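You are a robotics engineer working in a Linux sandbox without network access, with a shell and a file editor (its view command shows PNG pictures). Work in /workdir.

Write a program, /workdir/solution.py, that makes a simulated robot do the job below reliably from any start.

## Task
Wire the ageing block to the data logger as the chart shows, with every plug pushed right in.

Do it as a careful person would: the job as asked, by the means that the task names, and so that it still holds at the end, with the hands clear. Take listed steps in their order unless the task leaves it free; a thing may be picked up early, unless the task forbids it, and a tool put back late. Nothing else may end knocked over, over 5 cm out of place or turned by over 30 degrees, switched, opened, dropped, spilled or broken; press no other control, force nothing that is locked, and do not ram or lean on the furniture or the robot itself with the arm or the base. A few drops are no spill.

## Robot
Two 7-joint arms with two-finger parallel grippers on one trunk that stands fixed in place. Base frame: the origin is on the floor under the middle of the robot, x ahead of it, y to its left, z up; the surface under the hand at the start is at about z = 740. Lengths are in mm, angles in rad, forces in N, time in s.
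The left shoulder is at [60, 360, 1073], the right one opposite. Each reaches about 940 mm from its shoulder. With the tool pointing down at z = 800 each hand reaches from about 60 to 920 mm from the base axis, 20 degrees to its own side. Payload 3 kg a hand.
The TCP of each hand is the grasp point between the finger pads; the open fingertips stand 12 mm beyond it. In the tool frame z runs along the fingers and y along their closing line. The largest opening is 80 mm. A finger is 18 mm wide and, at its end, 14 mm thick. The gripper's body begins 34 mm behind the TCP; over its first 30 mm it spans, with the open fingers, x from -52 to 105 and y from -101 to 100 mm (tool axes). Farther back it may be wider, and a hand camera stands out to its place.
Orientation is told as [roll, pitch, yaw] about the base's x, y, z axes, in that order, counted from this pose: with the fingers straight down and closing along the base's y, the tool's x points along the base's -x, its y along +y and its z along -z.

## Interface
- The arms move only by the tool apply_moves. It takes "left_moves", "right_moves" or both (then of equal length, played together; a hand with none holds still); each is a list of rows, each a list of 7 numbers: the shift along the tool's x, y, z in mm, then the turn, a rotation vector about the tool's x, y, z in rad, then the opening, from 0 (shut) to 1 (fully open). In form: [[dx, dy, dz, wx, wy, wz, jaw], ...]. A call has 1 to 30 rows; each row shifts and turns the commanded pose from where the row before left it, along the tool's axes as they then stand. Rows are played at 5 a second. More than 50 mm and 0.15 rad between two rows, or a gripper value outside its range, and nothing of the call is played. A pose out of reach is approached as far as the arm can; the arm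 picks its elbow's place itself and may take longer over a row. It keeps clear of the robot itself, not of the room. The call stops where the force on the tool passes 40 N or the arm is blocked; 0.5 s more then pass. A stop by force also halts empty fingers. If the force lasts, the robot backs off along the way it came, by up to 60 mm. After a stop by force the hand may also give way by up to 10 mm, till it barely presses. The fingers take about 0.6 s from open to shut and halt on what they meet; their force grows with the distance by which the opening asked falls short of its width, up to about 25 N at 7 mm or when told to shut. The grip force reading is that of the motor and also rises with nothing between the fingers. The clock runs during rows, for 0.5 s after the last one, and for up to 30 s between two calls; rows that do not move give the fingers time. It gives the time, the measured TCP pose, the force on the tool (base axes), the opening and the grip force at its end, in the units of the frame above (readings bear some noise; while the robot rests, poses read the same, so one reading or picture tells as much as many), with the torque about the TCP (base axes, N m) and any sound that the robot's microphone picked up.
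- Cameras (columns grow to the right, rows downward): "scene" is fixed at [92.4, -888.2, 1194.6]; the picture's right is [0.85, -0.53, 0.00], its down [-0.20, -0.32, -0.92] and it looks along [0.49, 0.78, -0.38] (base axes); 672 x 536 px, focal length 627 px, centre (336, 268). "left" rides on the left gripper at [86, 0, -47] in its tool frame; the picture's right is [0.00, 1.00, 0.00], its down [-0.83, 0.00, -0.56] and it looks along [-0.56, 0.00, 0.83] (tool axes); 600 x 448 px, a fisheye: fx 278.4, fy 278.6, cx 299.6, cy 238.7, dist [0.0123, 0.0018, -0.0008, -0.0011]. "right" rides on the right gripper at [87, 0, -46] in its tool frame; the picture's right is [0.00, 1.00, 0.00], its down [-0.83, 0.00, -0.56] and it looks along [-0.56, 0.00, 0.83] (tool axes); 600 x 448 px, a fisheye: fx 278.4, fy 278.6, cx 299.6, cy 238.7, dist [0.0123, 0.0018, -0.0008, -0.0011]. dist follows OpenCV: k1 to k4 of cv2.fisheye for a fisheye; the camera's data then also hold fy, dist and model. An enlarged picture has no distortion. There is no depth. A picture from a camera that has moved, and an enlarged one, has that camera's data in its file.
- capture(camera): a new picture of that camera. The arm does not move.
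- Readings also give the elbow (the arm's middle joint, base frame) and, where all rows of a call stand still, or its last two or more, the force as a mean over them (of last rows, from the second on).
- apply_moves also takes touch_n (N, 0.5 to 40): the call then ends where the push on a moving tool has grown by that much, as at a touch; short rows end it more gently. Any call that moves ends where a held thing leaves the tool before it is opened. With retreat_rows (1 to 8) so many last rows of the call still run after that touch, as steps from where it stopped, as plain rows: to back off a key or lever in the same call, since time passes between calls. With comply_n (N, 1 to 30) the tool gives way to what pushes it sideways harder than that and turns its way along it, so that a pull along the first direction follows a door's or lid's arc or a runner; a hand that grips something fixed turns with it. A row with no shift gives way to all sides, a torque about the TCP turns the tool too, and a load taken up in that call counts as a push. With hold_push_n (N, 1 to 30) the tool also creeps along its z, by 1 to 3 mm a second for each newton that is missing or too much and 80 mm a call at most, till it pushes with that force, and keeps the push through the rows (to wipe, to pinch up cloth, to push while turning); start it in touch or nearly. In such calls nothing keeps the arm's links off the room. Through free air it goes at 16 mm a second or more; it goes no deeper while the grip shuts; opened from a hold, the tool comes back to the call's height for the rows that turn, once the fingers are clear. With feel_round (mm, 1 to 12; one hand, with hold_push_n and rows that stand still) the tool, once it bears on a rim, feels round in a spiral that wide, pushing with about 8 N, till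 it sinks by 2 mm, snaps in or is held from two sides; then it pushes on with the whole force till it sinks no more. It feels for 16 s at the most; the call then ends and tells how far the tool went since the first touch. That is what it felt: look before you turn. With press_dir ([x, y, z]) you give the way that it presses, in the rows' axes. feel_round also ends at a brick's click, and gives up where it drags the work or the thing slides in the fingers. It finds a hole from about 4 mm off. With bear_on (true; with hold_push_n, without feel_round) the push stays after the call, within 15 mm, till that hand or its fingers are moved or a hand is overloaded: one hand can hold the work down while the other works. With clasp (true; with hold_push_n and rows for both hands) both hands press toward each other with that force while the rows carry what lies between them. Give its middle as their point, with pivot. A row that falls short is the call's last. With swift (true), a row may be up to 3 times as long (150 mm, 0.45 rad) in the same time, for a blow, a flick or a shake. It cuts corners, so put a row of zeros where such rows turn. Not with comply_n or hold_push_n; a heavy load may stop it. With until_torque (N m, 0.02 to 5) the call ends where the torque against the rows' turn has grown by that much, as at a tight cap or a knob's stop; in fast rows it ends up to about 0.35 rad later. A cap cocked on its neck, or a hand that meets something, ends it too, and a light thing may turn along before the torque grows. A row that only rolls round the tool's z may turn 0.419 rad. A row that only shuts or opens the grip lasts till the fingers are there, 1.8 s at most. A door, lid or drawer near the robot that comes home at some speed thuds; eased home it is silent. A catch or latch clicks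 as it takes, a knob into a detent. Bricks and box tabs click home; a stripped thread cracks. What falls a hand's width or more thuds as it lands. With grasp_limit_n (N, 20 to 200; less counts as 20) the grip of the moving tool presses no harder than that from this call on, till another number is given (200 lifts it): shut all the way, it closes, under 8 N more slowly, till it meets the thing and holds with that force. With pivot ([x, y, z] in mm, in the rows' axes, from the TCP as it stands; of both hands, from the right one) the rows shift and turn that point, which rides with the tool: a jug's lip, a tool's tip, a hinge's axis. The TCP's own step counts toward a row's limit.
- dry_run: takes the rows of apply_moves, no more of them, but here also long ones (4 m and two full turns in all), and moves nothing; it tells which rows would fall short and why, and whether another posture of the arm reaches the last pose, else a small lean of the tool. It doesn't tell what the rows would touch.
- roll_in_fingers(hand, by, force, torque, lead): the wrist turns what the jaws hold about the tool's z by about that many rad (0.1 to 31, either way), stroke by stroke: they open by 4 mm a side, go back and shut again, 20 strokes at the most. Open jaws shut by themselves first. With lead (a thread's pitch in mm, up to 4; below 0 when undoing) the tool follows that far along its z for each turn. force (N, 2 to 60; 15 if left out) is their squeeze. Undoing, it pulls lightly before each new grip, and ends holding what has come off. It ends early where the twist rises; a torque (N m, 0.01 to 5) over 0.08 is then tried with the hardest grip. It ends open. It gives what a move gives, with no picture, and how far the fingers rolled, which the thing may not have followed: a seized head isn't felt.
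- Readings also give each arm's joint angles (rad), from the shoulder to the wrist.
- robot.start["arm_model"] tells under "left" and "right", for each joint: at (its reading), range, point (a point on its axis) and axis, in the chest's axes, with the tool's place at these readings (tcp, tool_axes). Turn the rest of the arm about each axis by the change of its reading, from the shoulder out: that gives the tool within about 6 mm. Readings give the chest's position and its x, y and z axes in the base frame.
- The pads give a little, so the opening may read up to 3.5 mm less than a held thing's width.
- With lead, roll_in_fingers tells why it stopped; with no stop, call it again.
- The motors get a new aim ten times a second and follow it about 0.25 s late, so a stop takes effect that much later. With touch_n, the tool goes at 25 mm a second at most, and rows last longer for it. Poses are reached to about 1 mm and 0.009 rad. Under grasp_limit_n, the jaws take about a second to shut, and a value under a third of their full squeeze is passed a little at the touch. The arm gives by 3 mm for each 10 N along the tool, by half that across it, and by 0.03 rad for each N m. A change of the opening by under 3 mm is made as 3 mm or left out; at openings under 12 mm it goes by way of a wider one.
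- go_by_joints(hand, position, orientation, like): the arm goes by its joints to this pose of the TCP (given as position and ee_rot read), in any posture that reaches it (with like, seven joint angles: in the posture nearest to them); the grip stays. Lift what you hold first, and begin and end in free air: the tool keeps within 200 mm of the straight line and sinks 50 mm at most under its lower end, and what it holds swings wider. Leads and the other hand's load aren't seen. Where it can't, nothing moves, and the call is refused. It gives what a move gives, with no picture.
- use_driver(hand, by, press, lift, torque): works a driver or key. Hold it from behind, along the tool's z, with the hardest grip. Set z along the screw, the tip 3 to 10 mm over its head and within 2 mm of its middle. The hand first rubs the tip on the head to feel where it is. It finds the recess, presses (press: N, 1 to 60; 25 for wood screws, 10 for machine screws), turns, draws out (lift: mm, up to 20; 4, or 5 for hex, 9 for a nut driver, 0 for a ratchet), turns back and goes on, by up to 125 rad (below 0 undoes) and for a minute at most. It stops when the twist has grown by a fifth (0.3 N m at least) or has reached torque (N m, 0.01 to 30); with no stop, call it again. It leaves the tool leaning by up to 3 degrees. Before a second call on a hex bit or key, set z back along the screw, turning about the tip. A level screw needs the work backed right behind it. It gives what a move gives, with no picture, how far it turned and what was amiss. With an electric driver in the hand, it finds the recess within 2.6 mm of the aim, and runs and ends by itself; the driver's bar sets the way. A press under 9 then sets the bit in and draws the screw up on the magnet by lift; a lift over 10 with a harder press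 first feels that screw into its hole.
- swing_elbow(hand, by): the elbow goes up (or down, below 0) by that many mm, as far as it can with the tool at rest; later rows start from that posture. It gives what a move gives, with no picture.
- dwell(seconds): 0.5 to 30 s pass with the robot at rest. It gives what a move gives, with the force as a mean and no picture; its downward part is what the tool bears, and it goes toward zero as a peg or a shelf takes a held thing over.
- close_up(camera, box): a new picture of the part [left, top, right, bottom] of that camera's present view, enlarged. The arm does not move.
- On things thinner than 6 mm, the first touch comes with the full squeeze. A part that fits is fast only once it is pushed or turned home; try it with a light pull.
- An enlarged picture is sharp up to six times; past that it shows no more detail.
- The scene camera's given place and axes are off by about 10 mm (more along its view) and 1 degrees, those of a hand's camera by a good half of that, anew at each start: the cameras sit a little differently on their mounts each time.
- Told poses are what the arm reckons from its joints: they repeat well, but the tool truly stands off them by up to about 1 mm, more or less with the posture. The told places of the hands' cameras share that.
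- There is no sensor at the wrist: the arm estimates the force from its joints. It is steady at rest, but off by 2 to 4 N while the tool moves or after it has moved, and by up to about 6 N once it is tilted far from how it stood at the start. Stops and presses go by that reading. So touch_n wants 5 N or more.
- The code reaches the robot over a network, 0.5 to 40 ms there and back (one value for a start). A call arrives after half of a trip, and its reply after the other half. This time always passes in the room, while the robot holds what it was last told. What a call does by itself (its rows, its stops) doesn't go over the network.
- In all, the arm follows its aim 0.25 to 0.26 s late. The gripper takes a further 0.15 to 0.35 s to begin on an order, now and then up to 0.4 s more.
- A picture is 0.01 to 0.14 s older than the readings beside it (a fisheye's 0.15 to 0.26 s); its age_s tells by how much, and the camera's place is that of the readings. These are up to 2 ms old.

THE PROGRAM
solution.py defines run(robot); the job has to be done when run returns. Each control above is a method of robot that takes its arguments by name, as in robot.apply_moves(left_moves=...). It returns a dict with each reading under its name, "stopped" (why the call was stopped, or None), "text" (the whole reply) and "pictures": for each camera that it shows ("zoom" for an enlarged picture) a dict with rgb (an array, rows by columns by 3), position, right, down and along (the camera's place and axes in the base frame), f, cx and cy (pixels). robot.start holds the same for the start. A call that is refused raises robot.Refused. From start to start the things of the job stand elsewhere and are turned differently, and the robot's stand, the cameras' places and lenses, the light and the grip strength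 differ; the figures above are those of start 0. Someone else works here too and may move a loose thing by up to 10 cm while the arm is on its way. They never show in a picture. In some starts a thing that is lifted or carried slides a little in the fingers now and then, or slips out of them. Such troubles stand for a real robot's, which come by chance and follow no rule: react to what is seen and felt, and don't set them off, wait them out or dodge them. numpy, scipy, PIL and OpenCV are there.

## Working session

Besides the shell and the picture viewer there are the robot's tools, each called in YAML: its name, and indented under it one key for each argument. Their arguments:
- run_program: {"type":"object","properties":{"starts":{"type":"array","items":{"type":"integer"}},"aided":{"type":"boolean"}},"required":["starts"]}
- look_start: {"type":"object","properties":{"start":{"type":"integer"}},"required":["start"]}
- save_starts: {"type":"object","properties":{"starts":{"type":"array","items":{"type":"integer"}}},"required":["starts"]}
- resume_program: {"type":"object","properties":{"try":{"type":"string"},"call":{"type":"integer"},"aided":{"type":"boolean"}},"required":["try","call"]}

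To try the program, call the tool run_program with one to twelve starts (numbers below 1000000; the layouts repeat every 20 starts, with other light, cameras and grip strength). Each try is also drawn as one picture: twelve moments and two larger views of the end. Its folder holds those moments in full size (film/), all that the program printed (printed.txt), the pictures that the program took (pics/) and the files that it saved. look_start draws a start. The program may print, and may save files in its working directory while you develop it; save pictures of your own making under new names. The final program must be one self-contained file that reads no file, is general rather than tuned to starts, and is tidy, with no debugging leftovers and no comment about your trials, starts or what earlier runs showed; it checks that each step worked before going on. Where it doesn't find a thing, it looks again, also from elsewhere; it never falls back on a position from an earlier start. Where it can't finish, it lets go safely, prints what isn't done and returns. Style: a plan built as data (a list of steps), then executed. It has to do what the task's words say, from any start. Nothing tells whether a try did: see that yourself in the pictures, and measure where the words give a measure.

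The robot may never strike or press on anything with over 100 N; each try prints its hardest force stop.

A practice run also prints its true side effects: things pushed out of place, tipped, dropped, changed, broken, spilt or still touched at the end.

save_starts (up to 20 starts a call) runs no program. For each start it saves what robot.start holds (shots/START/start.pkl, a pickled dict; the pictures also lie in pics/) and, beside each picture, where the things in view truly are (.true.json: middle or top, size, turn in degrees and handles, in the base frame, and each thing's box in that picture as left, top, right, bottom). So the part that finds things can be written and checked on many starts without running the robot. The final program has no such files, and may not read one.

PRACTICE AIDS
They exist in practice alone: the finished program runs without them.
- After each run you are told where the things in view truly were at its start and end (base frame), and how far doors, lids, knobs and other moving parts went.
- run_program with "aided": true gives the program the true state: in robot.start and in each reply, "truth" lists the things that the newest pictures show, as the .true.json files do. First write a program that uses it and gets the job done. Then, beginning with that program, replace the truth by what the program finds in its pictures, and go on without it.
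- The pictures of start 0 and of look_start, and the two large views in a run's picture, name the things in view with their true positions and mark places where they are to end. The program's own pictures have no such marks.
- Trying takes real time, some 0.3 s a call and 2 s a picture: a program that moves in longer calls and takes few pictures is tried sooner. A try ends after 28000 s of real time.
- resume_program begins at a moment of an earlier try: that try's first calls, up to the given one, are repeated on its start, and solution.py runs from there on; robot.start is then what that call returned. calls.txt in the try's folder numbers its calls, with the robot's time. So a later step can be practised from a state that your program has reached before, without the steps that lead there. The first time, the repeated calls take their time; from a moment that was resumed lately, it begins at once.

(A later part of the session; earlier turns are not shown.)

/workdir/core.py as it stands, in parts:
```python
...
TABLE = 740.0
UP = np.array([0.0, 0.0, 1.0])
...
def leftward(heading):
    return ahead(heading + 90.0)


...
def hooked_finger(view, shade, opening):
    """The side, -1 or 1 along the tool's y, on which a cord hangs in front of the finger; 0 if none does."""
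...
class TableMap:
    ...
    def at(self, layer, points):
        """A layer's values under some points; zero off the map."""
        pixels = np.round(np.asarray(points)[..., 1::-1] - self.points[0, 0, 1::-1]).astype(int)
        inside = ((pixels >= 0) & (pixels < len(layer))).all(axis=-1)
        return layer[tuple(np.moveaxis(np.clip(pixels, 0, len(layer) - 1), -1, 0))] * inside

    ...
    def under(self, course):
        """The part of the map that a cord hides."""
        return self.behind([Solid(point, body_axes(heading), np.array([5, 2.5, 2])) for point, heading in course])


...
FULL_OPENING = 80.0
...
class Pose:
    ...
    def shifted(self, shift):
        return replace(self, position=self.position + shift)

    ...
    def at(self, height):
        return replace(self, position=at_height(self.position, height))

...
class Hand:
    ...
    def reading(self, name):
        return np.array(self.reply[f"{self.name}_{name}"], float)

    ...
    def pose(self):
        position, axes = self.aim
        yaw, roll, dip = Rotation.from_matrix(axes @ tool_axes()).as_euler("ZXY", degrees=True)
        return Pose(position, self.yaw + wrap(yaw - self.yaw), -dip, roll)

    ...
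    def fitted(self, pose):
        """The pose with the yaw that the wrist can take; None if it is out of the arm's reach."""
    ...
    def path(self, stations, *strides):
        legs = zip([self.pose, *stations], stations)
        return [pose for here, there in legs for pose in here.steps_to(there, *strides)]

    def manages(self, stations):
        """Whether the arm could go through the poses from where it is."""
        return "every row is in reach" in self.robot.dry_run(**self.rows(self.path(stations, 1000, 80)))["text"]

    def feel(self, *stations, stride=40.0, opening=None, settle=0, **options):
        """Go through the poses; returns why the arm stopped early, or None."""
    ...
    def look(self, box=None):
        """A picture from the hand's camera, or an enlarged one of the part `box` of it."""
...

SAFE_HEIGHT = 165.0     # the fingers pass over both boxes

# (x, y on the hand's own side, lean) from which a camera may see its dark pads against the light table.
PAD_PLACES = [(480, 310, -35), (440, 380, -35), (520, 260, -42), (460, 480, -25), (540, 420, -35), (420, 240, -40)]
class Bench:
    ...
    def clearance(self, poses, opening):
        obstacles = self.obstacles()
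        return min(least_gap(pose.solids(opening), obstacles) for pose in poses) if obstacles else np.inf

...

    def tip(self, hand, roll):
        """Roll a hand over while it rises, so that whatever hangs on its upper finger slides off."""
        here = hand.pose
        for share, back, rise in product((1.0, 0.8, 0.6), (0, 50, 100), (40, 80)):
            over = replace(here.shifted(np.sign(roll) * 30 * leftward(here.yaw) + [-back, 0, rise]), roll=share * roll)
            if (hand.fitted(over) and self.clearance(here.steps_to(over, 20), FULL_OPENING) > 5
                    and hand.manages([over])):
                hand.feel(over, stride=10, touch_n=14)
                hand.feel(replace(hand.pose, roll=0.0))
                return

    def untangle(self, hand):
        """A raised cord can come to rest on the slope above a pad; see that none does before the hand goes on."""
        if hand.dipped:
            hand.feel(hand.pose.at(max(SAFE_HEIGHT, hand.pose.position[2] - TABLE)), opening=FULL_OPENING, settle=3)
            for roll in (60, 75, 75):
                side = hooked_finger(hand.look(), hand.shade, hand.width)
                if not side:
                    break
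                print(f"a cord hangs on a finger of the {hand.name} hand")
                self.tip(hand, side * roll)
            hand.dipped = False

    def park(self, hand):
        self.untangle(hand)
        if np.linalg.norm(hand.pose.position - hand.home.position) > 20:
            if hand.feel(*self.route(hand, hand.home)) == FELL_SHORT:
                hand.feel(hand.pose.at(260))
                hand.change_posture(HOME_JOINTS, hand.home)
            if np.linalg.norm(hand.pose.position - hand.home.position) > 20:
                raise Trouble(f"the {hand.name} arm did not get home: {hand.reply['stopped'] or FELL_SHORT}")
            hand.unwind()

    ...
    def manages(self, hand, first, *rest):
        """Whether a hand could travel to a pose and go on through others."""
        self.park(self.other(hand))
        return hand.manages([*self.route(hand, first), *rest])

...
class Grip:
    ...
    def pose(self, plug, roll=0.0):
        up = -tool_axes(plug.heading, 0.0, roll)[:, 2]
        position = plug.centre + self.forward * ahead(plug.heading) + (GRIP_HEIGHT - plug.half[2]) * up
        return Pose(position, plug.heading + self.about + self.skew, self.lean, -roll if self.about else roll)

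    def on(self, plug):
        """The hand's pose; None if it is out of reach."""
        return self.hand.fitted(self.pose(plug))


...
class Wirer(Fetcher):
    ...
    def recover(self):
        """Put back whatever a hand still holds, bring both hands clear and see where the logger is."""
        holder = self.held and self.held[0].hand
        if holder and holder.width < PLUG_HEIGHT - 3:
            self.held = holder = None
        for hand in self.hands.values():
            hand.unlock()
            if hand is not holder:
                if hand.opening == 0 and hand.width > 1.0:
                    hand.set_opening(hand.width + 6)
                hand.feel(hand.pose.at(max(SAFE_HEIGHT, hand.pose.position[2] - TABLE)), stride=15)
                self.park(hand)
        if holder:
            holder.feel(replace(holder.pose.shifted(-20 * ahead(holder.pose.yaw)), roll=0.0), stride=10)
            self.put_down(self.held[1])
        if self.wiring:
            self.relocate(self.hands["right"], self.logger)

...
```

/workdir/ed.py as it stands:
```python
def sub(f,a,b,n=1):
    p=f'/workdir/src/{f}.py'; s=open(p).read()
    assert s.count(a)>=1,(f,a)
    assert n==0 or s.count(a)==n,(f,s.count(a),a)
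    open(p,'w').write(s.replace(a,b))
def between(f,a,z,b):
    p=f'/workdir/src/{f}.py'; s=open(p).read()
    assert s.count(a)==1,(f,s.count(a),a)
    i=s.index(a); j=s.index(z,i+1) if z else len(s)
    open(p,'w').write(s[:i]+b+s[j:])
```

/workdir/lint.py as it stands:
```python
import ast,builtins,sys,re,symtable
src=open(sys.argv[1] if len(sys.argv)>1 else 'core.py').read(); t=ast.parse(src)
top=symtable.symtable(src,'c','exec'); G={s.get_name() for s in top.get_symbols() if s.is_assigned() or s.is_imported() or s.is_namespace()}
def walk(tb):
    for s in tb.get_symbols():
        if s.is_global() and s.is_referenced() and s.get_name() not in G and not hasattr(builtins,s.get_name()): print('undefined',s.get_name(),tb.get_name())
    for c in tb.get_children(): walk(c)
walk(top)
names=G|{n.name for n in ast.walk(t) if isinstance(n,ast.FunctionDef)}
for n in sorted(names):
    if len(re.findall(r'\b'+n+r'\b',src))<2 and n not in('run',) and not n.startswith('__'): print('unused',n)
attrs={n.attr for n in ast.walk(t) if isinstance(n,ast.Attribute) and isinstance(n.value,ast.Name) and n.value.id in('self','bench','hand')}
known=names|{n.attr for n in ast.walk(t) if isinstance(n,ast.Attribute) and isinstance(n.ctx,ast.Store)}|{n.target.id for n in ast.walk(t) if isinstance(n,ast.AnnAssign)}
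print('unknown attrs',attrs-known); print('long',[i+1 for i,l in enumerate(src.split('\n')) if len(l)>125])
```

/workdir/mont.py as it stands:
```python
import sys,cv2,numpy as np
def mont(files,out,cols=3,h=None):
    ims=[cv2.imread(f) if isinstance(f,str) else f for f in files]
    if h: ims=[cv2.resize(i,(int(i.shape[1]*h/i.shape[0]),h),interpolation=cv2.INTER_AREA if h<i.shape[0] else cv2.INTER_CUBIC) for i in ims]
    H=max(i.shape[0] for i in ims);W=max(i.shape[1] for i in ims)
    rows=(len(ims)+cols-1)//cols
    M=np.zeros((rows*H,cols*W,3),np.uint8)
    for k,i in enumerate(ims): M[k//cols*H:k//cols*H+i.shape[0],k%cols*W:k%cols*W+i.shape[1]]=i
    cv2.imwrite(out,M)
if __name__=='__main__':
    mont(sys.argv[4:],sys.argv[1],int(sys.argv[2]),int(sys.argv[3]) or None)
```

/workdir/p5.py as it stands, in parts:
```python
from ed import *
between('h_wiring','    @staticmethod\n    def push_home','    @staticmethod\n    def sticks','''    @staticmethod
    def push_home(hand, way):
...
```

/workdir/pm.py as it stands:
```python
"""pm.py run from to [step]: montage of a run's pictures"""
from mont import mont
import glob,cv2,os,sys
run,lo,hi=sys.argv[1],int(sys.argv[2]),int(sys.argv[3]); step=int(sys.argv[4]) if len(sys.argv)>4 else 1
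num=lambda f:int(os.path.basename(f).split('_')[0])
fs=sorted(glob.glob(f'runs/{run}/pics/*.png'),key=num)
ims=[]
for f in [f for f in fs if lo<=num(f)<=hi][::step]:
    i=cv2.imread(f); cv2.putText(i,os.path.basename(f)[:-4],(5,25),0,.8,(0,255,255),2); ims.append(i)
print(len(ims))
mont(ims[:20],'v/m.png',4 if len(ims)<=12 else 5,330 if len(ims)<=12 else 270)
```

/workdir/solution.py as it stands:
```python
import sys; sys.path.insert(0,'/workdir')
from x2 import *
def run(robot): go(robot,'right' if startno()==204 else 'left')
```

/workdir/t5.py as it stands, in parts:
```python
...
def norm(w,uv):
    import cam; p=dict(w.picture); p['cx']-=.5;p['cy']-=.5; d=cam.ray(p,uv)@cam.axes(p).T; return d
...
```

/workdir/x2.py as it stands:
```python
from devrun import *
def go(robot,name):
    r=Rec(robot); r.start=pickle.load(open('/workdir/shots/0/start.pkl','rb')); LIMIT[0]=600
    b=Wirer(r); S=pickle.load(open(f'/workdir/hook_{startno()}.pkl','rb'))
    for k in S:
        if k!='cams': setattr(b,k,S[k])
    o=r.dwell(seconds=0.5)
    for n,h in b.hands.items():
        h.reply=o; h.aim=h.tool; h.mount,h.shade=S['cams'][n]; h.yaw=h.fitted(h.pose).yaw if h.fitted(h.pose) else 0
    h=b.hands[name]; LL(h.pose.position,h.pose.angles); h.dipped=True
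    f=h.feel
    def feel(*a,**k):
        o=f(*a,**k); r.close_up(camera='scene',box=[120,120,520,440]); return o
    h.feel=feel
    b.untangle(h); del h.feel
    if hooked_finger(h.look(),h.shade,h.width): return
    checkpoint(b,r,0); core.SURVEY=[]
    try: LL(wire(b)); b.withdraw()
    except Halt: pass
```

View /workdir/v/m.png

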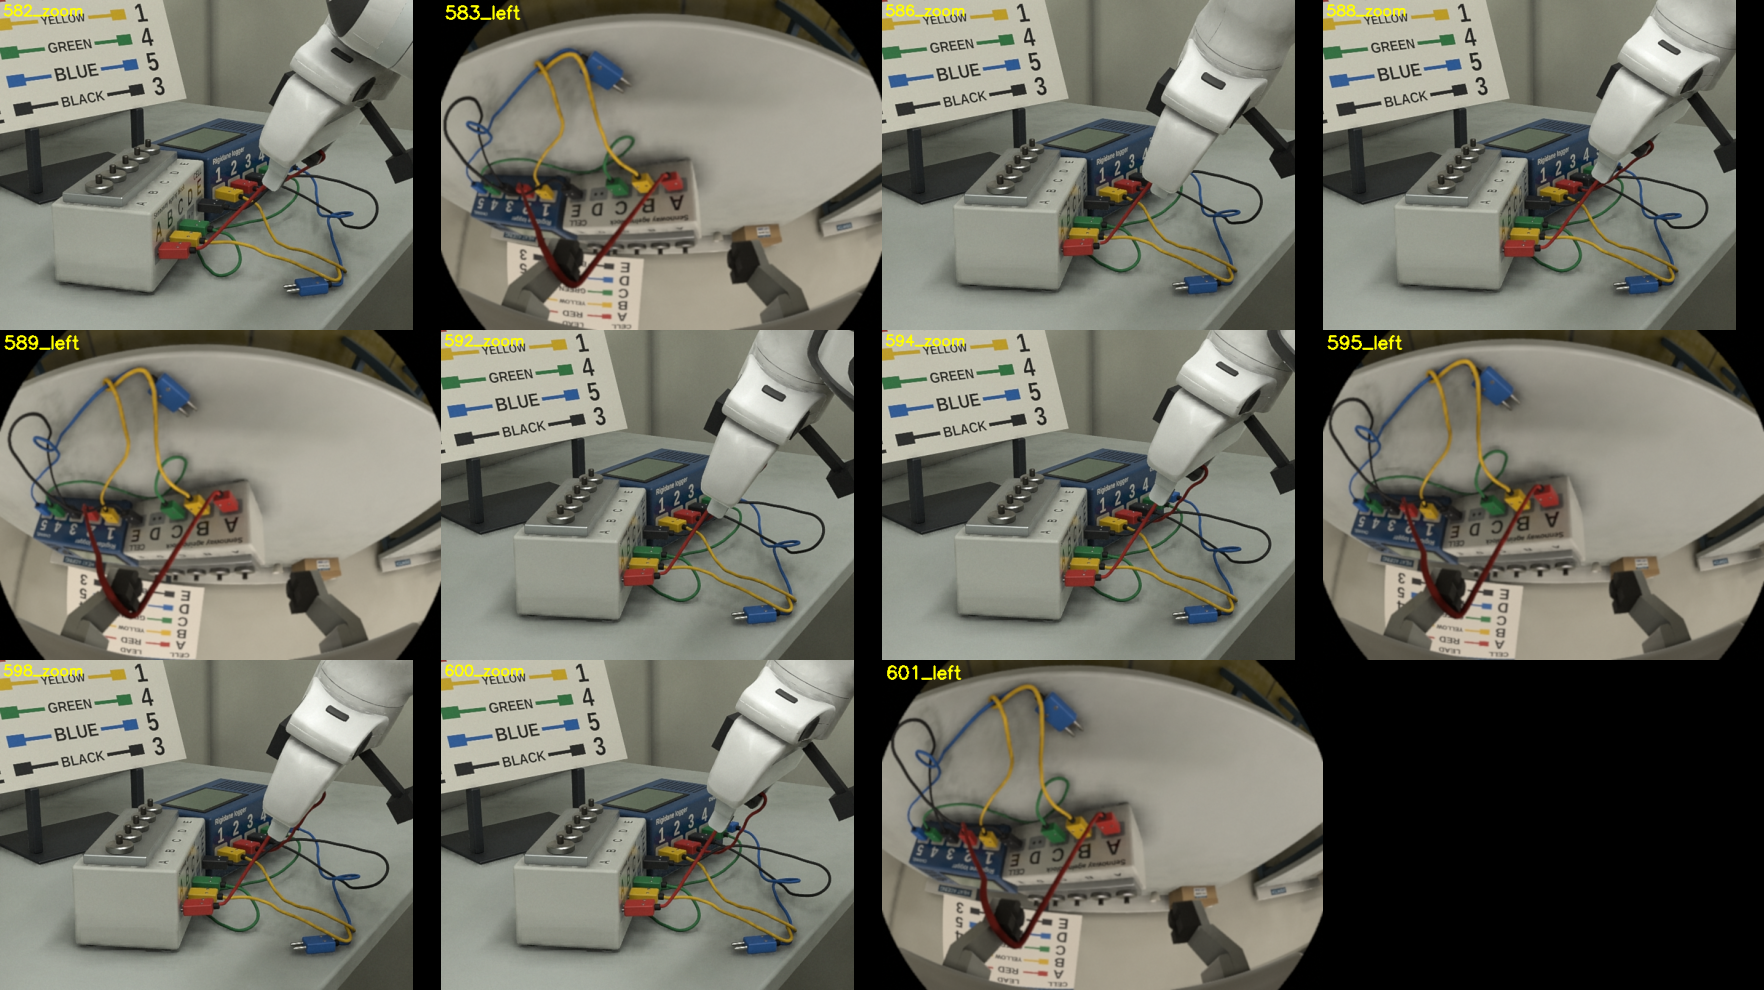

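```bash
cd /workdir && python - <<'E'
from ed import *
between('f_bench','''    def tip(self, hand, roll):''','''    def park(self, hand):''','''    def tip(self, hand, roll):
        """Give a cord that hangs on a finger some slack, roll that finger uppermost and take it out from under."""
        here, pull = hand.pose, hand.reading("force")
        slack = 70 * pull / np.linalg.norm(pull) if np.linalg.norm(pull) > 6 else np.zeros(3)
        away = 70 * np.sign(roll) * leftward(here.yaw) + 50 * UP
        for share, given, rise in product((1.0, 0.8, 0.6), (1.0, 0.6, 0.0), (0, 30, 60)):
            eased = here.shifted(given * slack)
            eased = eased.at(max(eased.position[2] - TABLE, CHECK_HEIGHT) + rise)
            stations = [eased, replace(eased, lean=0.0, roll=share * roll)]
            stations.append(stations[-1].shifted(away))
            if (hand.fitted(stations[-1]) and self.clearance(hand.path(stations, 20), FULL_OPENING) > 5
                    and hand.manages(stations)):
                hand.feel(eased)
                hand.feel(*stations[1:], stride=10, touch_n=12)
                hand.feel(replace(hand.pose, roll=0.0))
                return

    def untangle(self, hand):
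        """A raised cord can come to rest on the slope above a pad; see that none does before the hand goes on."""
        if hand.dipped:
            hand.feel(hand.pose.at(max(CHECK_HEIGHT, hand.pose.position[2] - TABLE)), opening=FULL_OPENING, settle=4)
            for roll in (60, 70, 75, 75):
                side = hooked_finger(hand.look(), hand.shade, hand.width)
                if not side:
                    break
                print(f"a cord hangs on a finger of the {hand.name} hand")
                self.tip(hand, side * roll)
            hand.dipped = False

''')
sub('f_bench','''SAFE_HEIGHT = 165.0     # the fingers pass over both boxes
''','''SAFE_HEIGHT = 165.0     # the fingers pass over both boxes
CHECK_HEIGHT = 120.0    # a cord that they have caught shows, but is not yet pulled tight
''')
sub('h_wiring','''hand.feel(hand.pose.at(max(SAFE_HEIGHT, hand.pose.position[2] - TABLE)), stride=15)''','''hand.feel(hand.pose.at(max(CHECK_HEIGHT, hand.pose.position[2] - TABLE)), stride=15)''')
E
python -c "import dv" && python lint.py
```

```text
unknown attrs set()
long []
```

resume_program:
  try: "054_start207"
  call: 524

```text
start 207: the program ran to its end; ended at 1152 s after 124 calls; force stops 0; side effects: none; picture: runs/057_start207/film.png
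truly, at the start (base frame, mm): red lead middle [594.0, -300.0, 742.0]; red plug middle [726.0, -249.0, 746.0], turned -79.0 degrees; red plug middle [735.0, -298.0, 746.0], turned -79.0 degrees; yellow lead middle [452.0, 292.0, 740.0]; yellow plug middle [590.0, 322.0, 746.0], turned -88.0 degrees; yellow plug middle [591.0, 272.0, 746.0], turned -88.0 degrees; green lead middle [612.0, 82.0, 742.0]; green plug middle [551.0, -46.0, 746.0], turned 145.0 degrees; green plug middle [510.0, -17.0, 746.0], turned 144.0 degrees; blue lead middle [666.0, 309.0, 748.0]; blue plug middle [797.0, 357.0, 746.0], turned -80.0 degrees; blue plug middle [806.0, 307.0, 746.0], turned -80.0 degrees; black lead middle [728.0, -462.0, 742.0]; black plug middle [828.0, -361.0, 746.0], turned -55.0 degrees; black plug middle [857.0, -402.0, 746.0], turned -55.0 degrees; ageing block middle [729.0, 155.0, 800.0], turned -91.0 degrees
truly, at the end (base frame, mm): red lead middle [551.0, 105.0, 771.0]; red plug middle [638.0, 222.0, 785.0], turned -82.0 degrees; red plug middle [658.0, -47.0, 785.0], turned -96.0 degrees; yellow lead middle [566.0, 31.0, 759.0]; yellow plug middle [642.0, 182.0, 785.0], turned -81.0 degrees; yellow plug middle [660.0, -8.0, 785.0], turned -94.0 degrees; green lead middle [618.0, 47.0, 757.0]; green plug middle [655.0, -128.0, 785.0], turned -93.0 degrees; green plug middle [647.0, 143.0, 785.0], turned -84.0 degrees; blue lead middle [568.0, -32.0, 766.0]; blue plug middle [653.0, -168.0, 785.0], turned -93.0 degrees; blue plug middle [651.0, 103.0, 785.0], turned -84.0 degrees; black lead middle [561.0, -76.0, 771.0]; black plug middle [656.0, -89.0, 785.0], turned -90.0 degrees; black plug middle [654.0, 63.0, 785.0], turned -81.0 degrees
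```

```bash
cd /workdir && grep -v " dry " runs/057_start207/log.txt | cut -c1-170 | head -22; grep "^  >\|^!!\|^\[" runs/057_start207/log.txt | cut -c1-150 | tail -n +6; python pm.py 057_start207 0 9999
```

```text
#1  dwell 
[474.6 175.  836.4] [ 0.3 27.8  0.1]
#2 untangle l 5 [475.2, 176.2, 858.1] [1, -28, 1] F [12.2, 7.4, -6.4] w 79.0  
#3 untangle close_up scene
#4 untangle capture left
!! a cord hangs on a finger of the left hand
  > tip left 
#6 untangle/tip l 2 [527.3, 203.8, 862.6] [0, -28, 0] F [0.9, -0.5, -0.6] w 80.1  
#7 untangle/tip close_up scene
#8 untangle/tip l 21 [528.0, 135.9, 910.9] [-60, -1, 0] F [-0.6, 2.8, -0.1] w 80.1  
#9 untangle/tip close_up scene
#10 untangle/tip l 8 [528.3, 135.9, 910.7] [0, -1, 0] F [-0.5, -2.0, -0.7] w 80.1  
#11 untangle/tip close_up scene
#12 untangle capture left
#13  capture left
== checkpoint 0 call 13
#15 find_plugs/map_round l 6 [511.7, 249.8, 974.2] [0, 14, 0] F [1.3, -0.2, 0.9] w 80.1  
#16 find_plugs/map_round capture left
#18 find_plugs/map_round l 8 [652.3, 401.8, 972.9] [0, 15, 0] F [0.4, -0.4, 0.2] w 80.1  
#19 find_plugs/map_round capture left
#20 manages/park l 8 [370.4, 469.0, 1020.4] [0, 0, 0] F [1.1, 0.4, 0.8] w 80.1  
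#22 find_plugs/map_round r 10 [651.7, -337.6, 973.6] [0, 15, 0] F [-1.0, -0.5, -0.7] w 79.8  
!! a cord hangs on a finger of the right hand
  > tip right 
  > pick ('right', 0.0, -20.0) (array([520.5, -40.4, 751. ]), 36, 'SIDE')
  > hand_over ('left', 0.0, 20.0)
  > offer D 1.0
  > gaps {'A': 0.7, 'B': 1.1, 'C': 0.0, 'D': 0.5, 'E': 2.5}
  > gaps {'A': 1.0, 'B': 1.5, 'C': 0.3, 'D': 0.7, 'E': 1.3}
  > gaps {'1': 0.7, '2': 1.4, '3': 1.0, '4': 0.3, '5': 0.0}
[]
31
```

View /workdir/v/m.png

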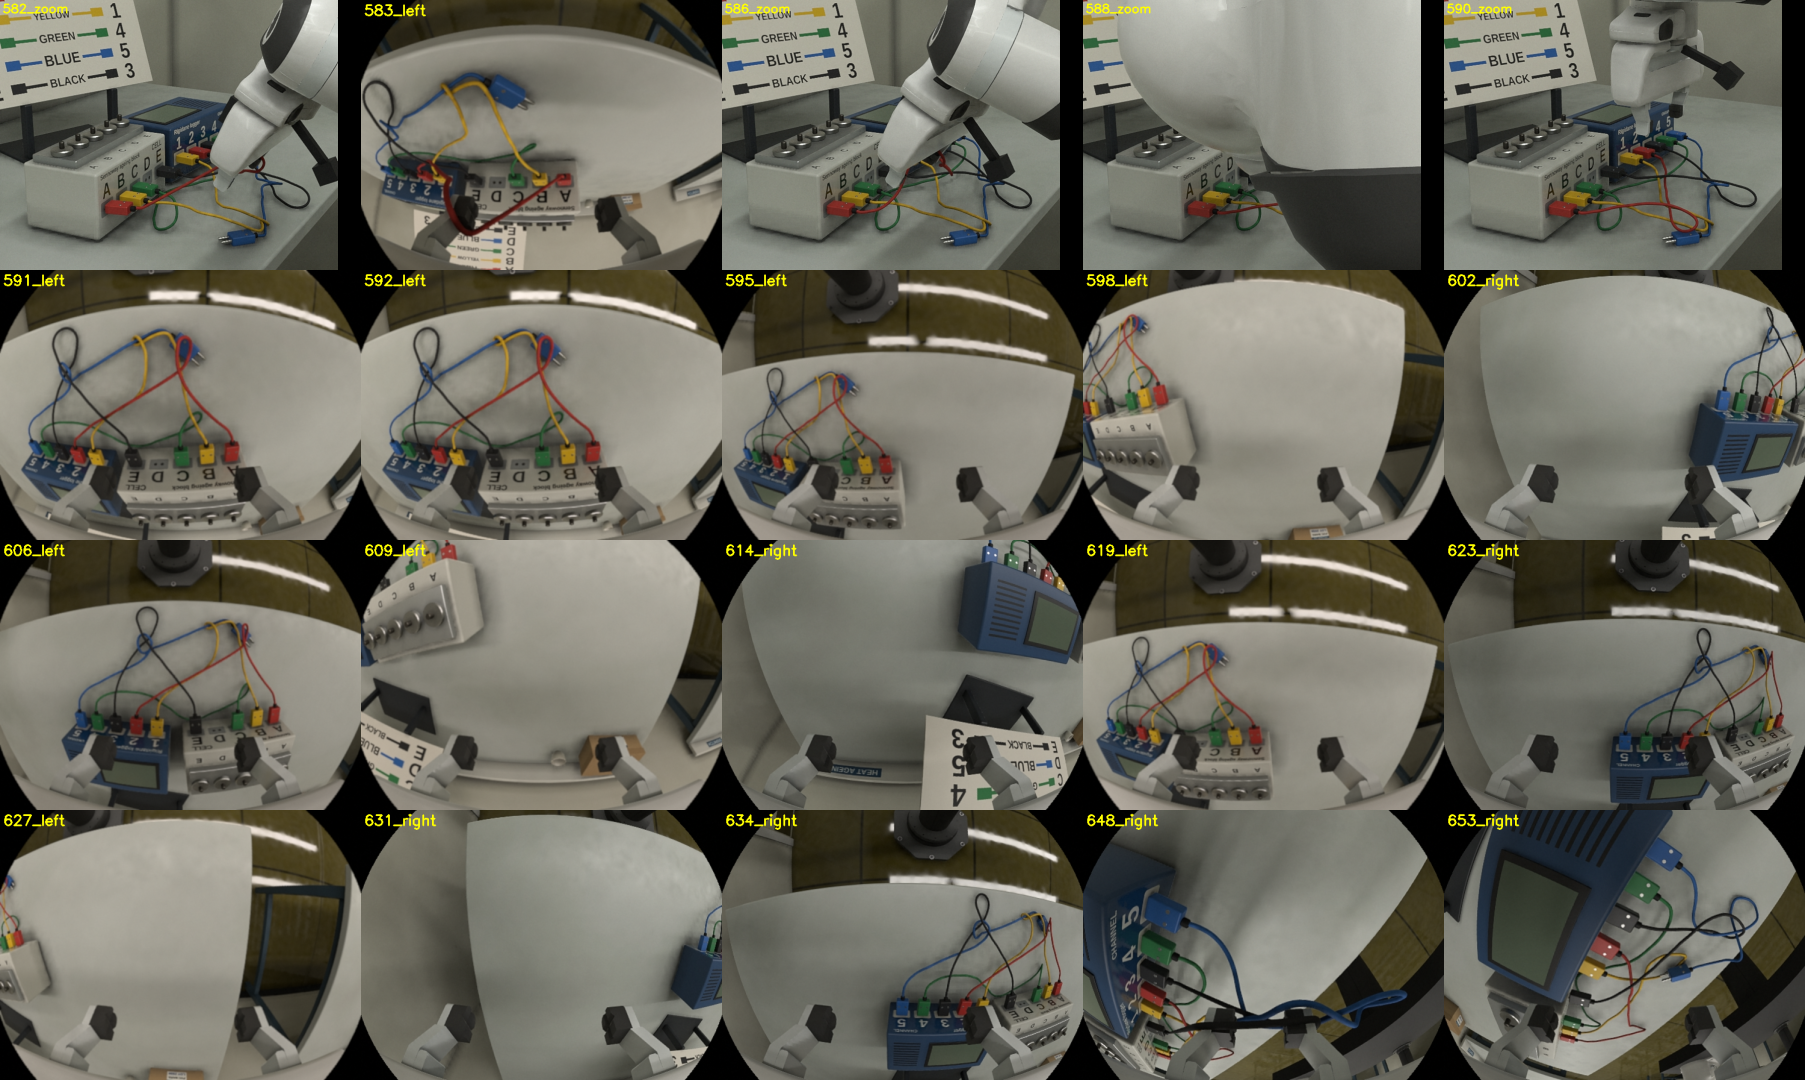

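```bash
cd /workdir; python -c "import dv"; python lint.py; wc -l core.py; cp core.py solution.py; head -60 solution.py
```

```text
unknown attrs set()
long []
2025 core.py
"""Wire the ageing block to the data logger as the wiring chart shows.

Lengths are in mm and angles in degrees unless a name says otherwise.  A heading
is a direction on the table: 0 is straight ahead of the robot, 90 to its left.
"""
from collections import deque
from dataclasses import dataclass, replace
from itertools import islice, product

import cv2
import numpy as np
from scipy.optimize import least_squares
from scipy.spatial.transform import Rotation

TABLE = 740.0
UP = np.array([0.0, 0.0, 1.0])

# Each lead's colour as a share of the table top's red, green and blue.
COLOURS = {"red": (0.98, 0.31, 0.28), "yellow": (1.52, 1.18, 0.32), "green": (0.29, 0.68, 0.41),
           "blue": (0.34, 0.64, 1.13), "black": (0.26, 0.25, 0.26)}

BOX_WIDTH, BOX_DEPTH, BOX_HEIGHT = 210.0, 120.0, 100.0
SOCKET_HEIGHT, SOCKET_PITCH = 45.0, 40.0

PLUG_LENGTH, PLUG_WIDTH, PLUG_HEIGHT = 34.0, 22.0, 13.0
PIN_LENGTH, RELIEF_LENGTH = 15.0, 7.0

PAD_THICKNESS = 8.45
PAD_TIP_EDGE = np.array([8.5, 0.0, 11.5])  # the pads' edge that the camera sees, tool frame


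class Trouble(Exception):
    """A step did not work; the message says what was seen or felt."""


# ---------------------------------------------------------------- geometry

def ahead(heading):
    return np.array([np.cos(np.radians(heading)), np.sin(np.radians(heading)), 0.0])


def leftward(heading):
    return ahead(heading + 90.0)


def bearing(vector):
    return float(np.degrees(np.arctan2(vector[1], vector[0])))


def wrap(angle):
    return (angle + 180.0) % 360.0 - 180.0


def at_height(point, height):
    """The point that lies `height` above the table, over `point`."""
    return np.array([point[0], point[1], TABLE + height])


def body_axes(heading, pitch=0.0):
    """Columns: forward, left and up of a thing whose nose is raised by `pitch`."""
```

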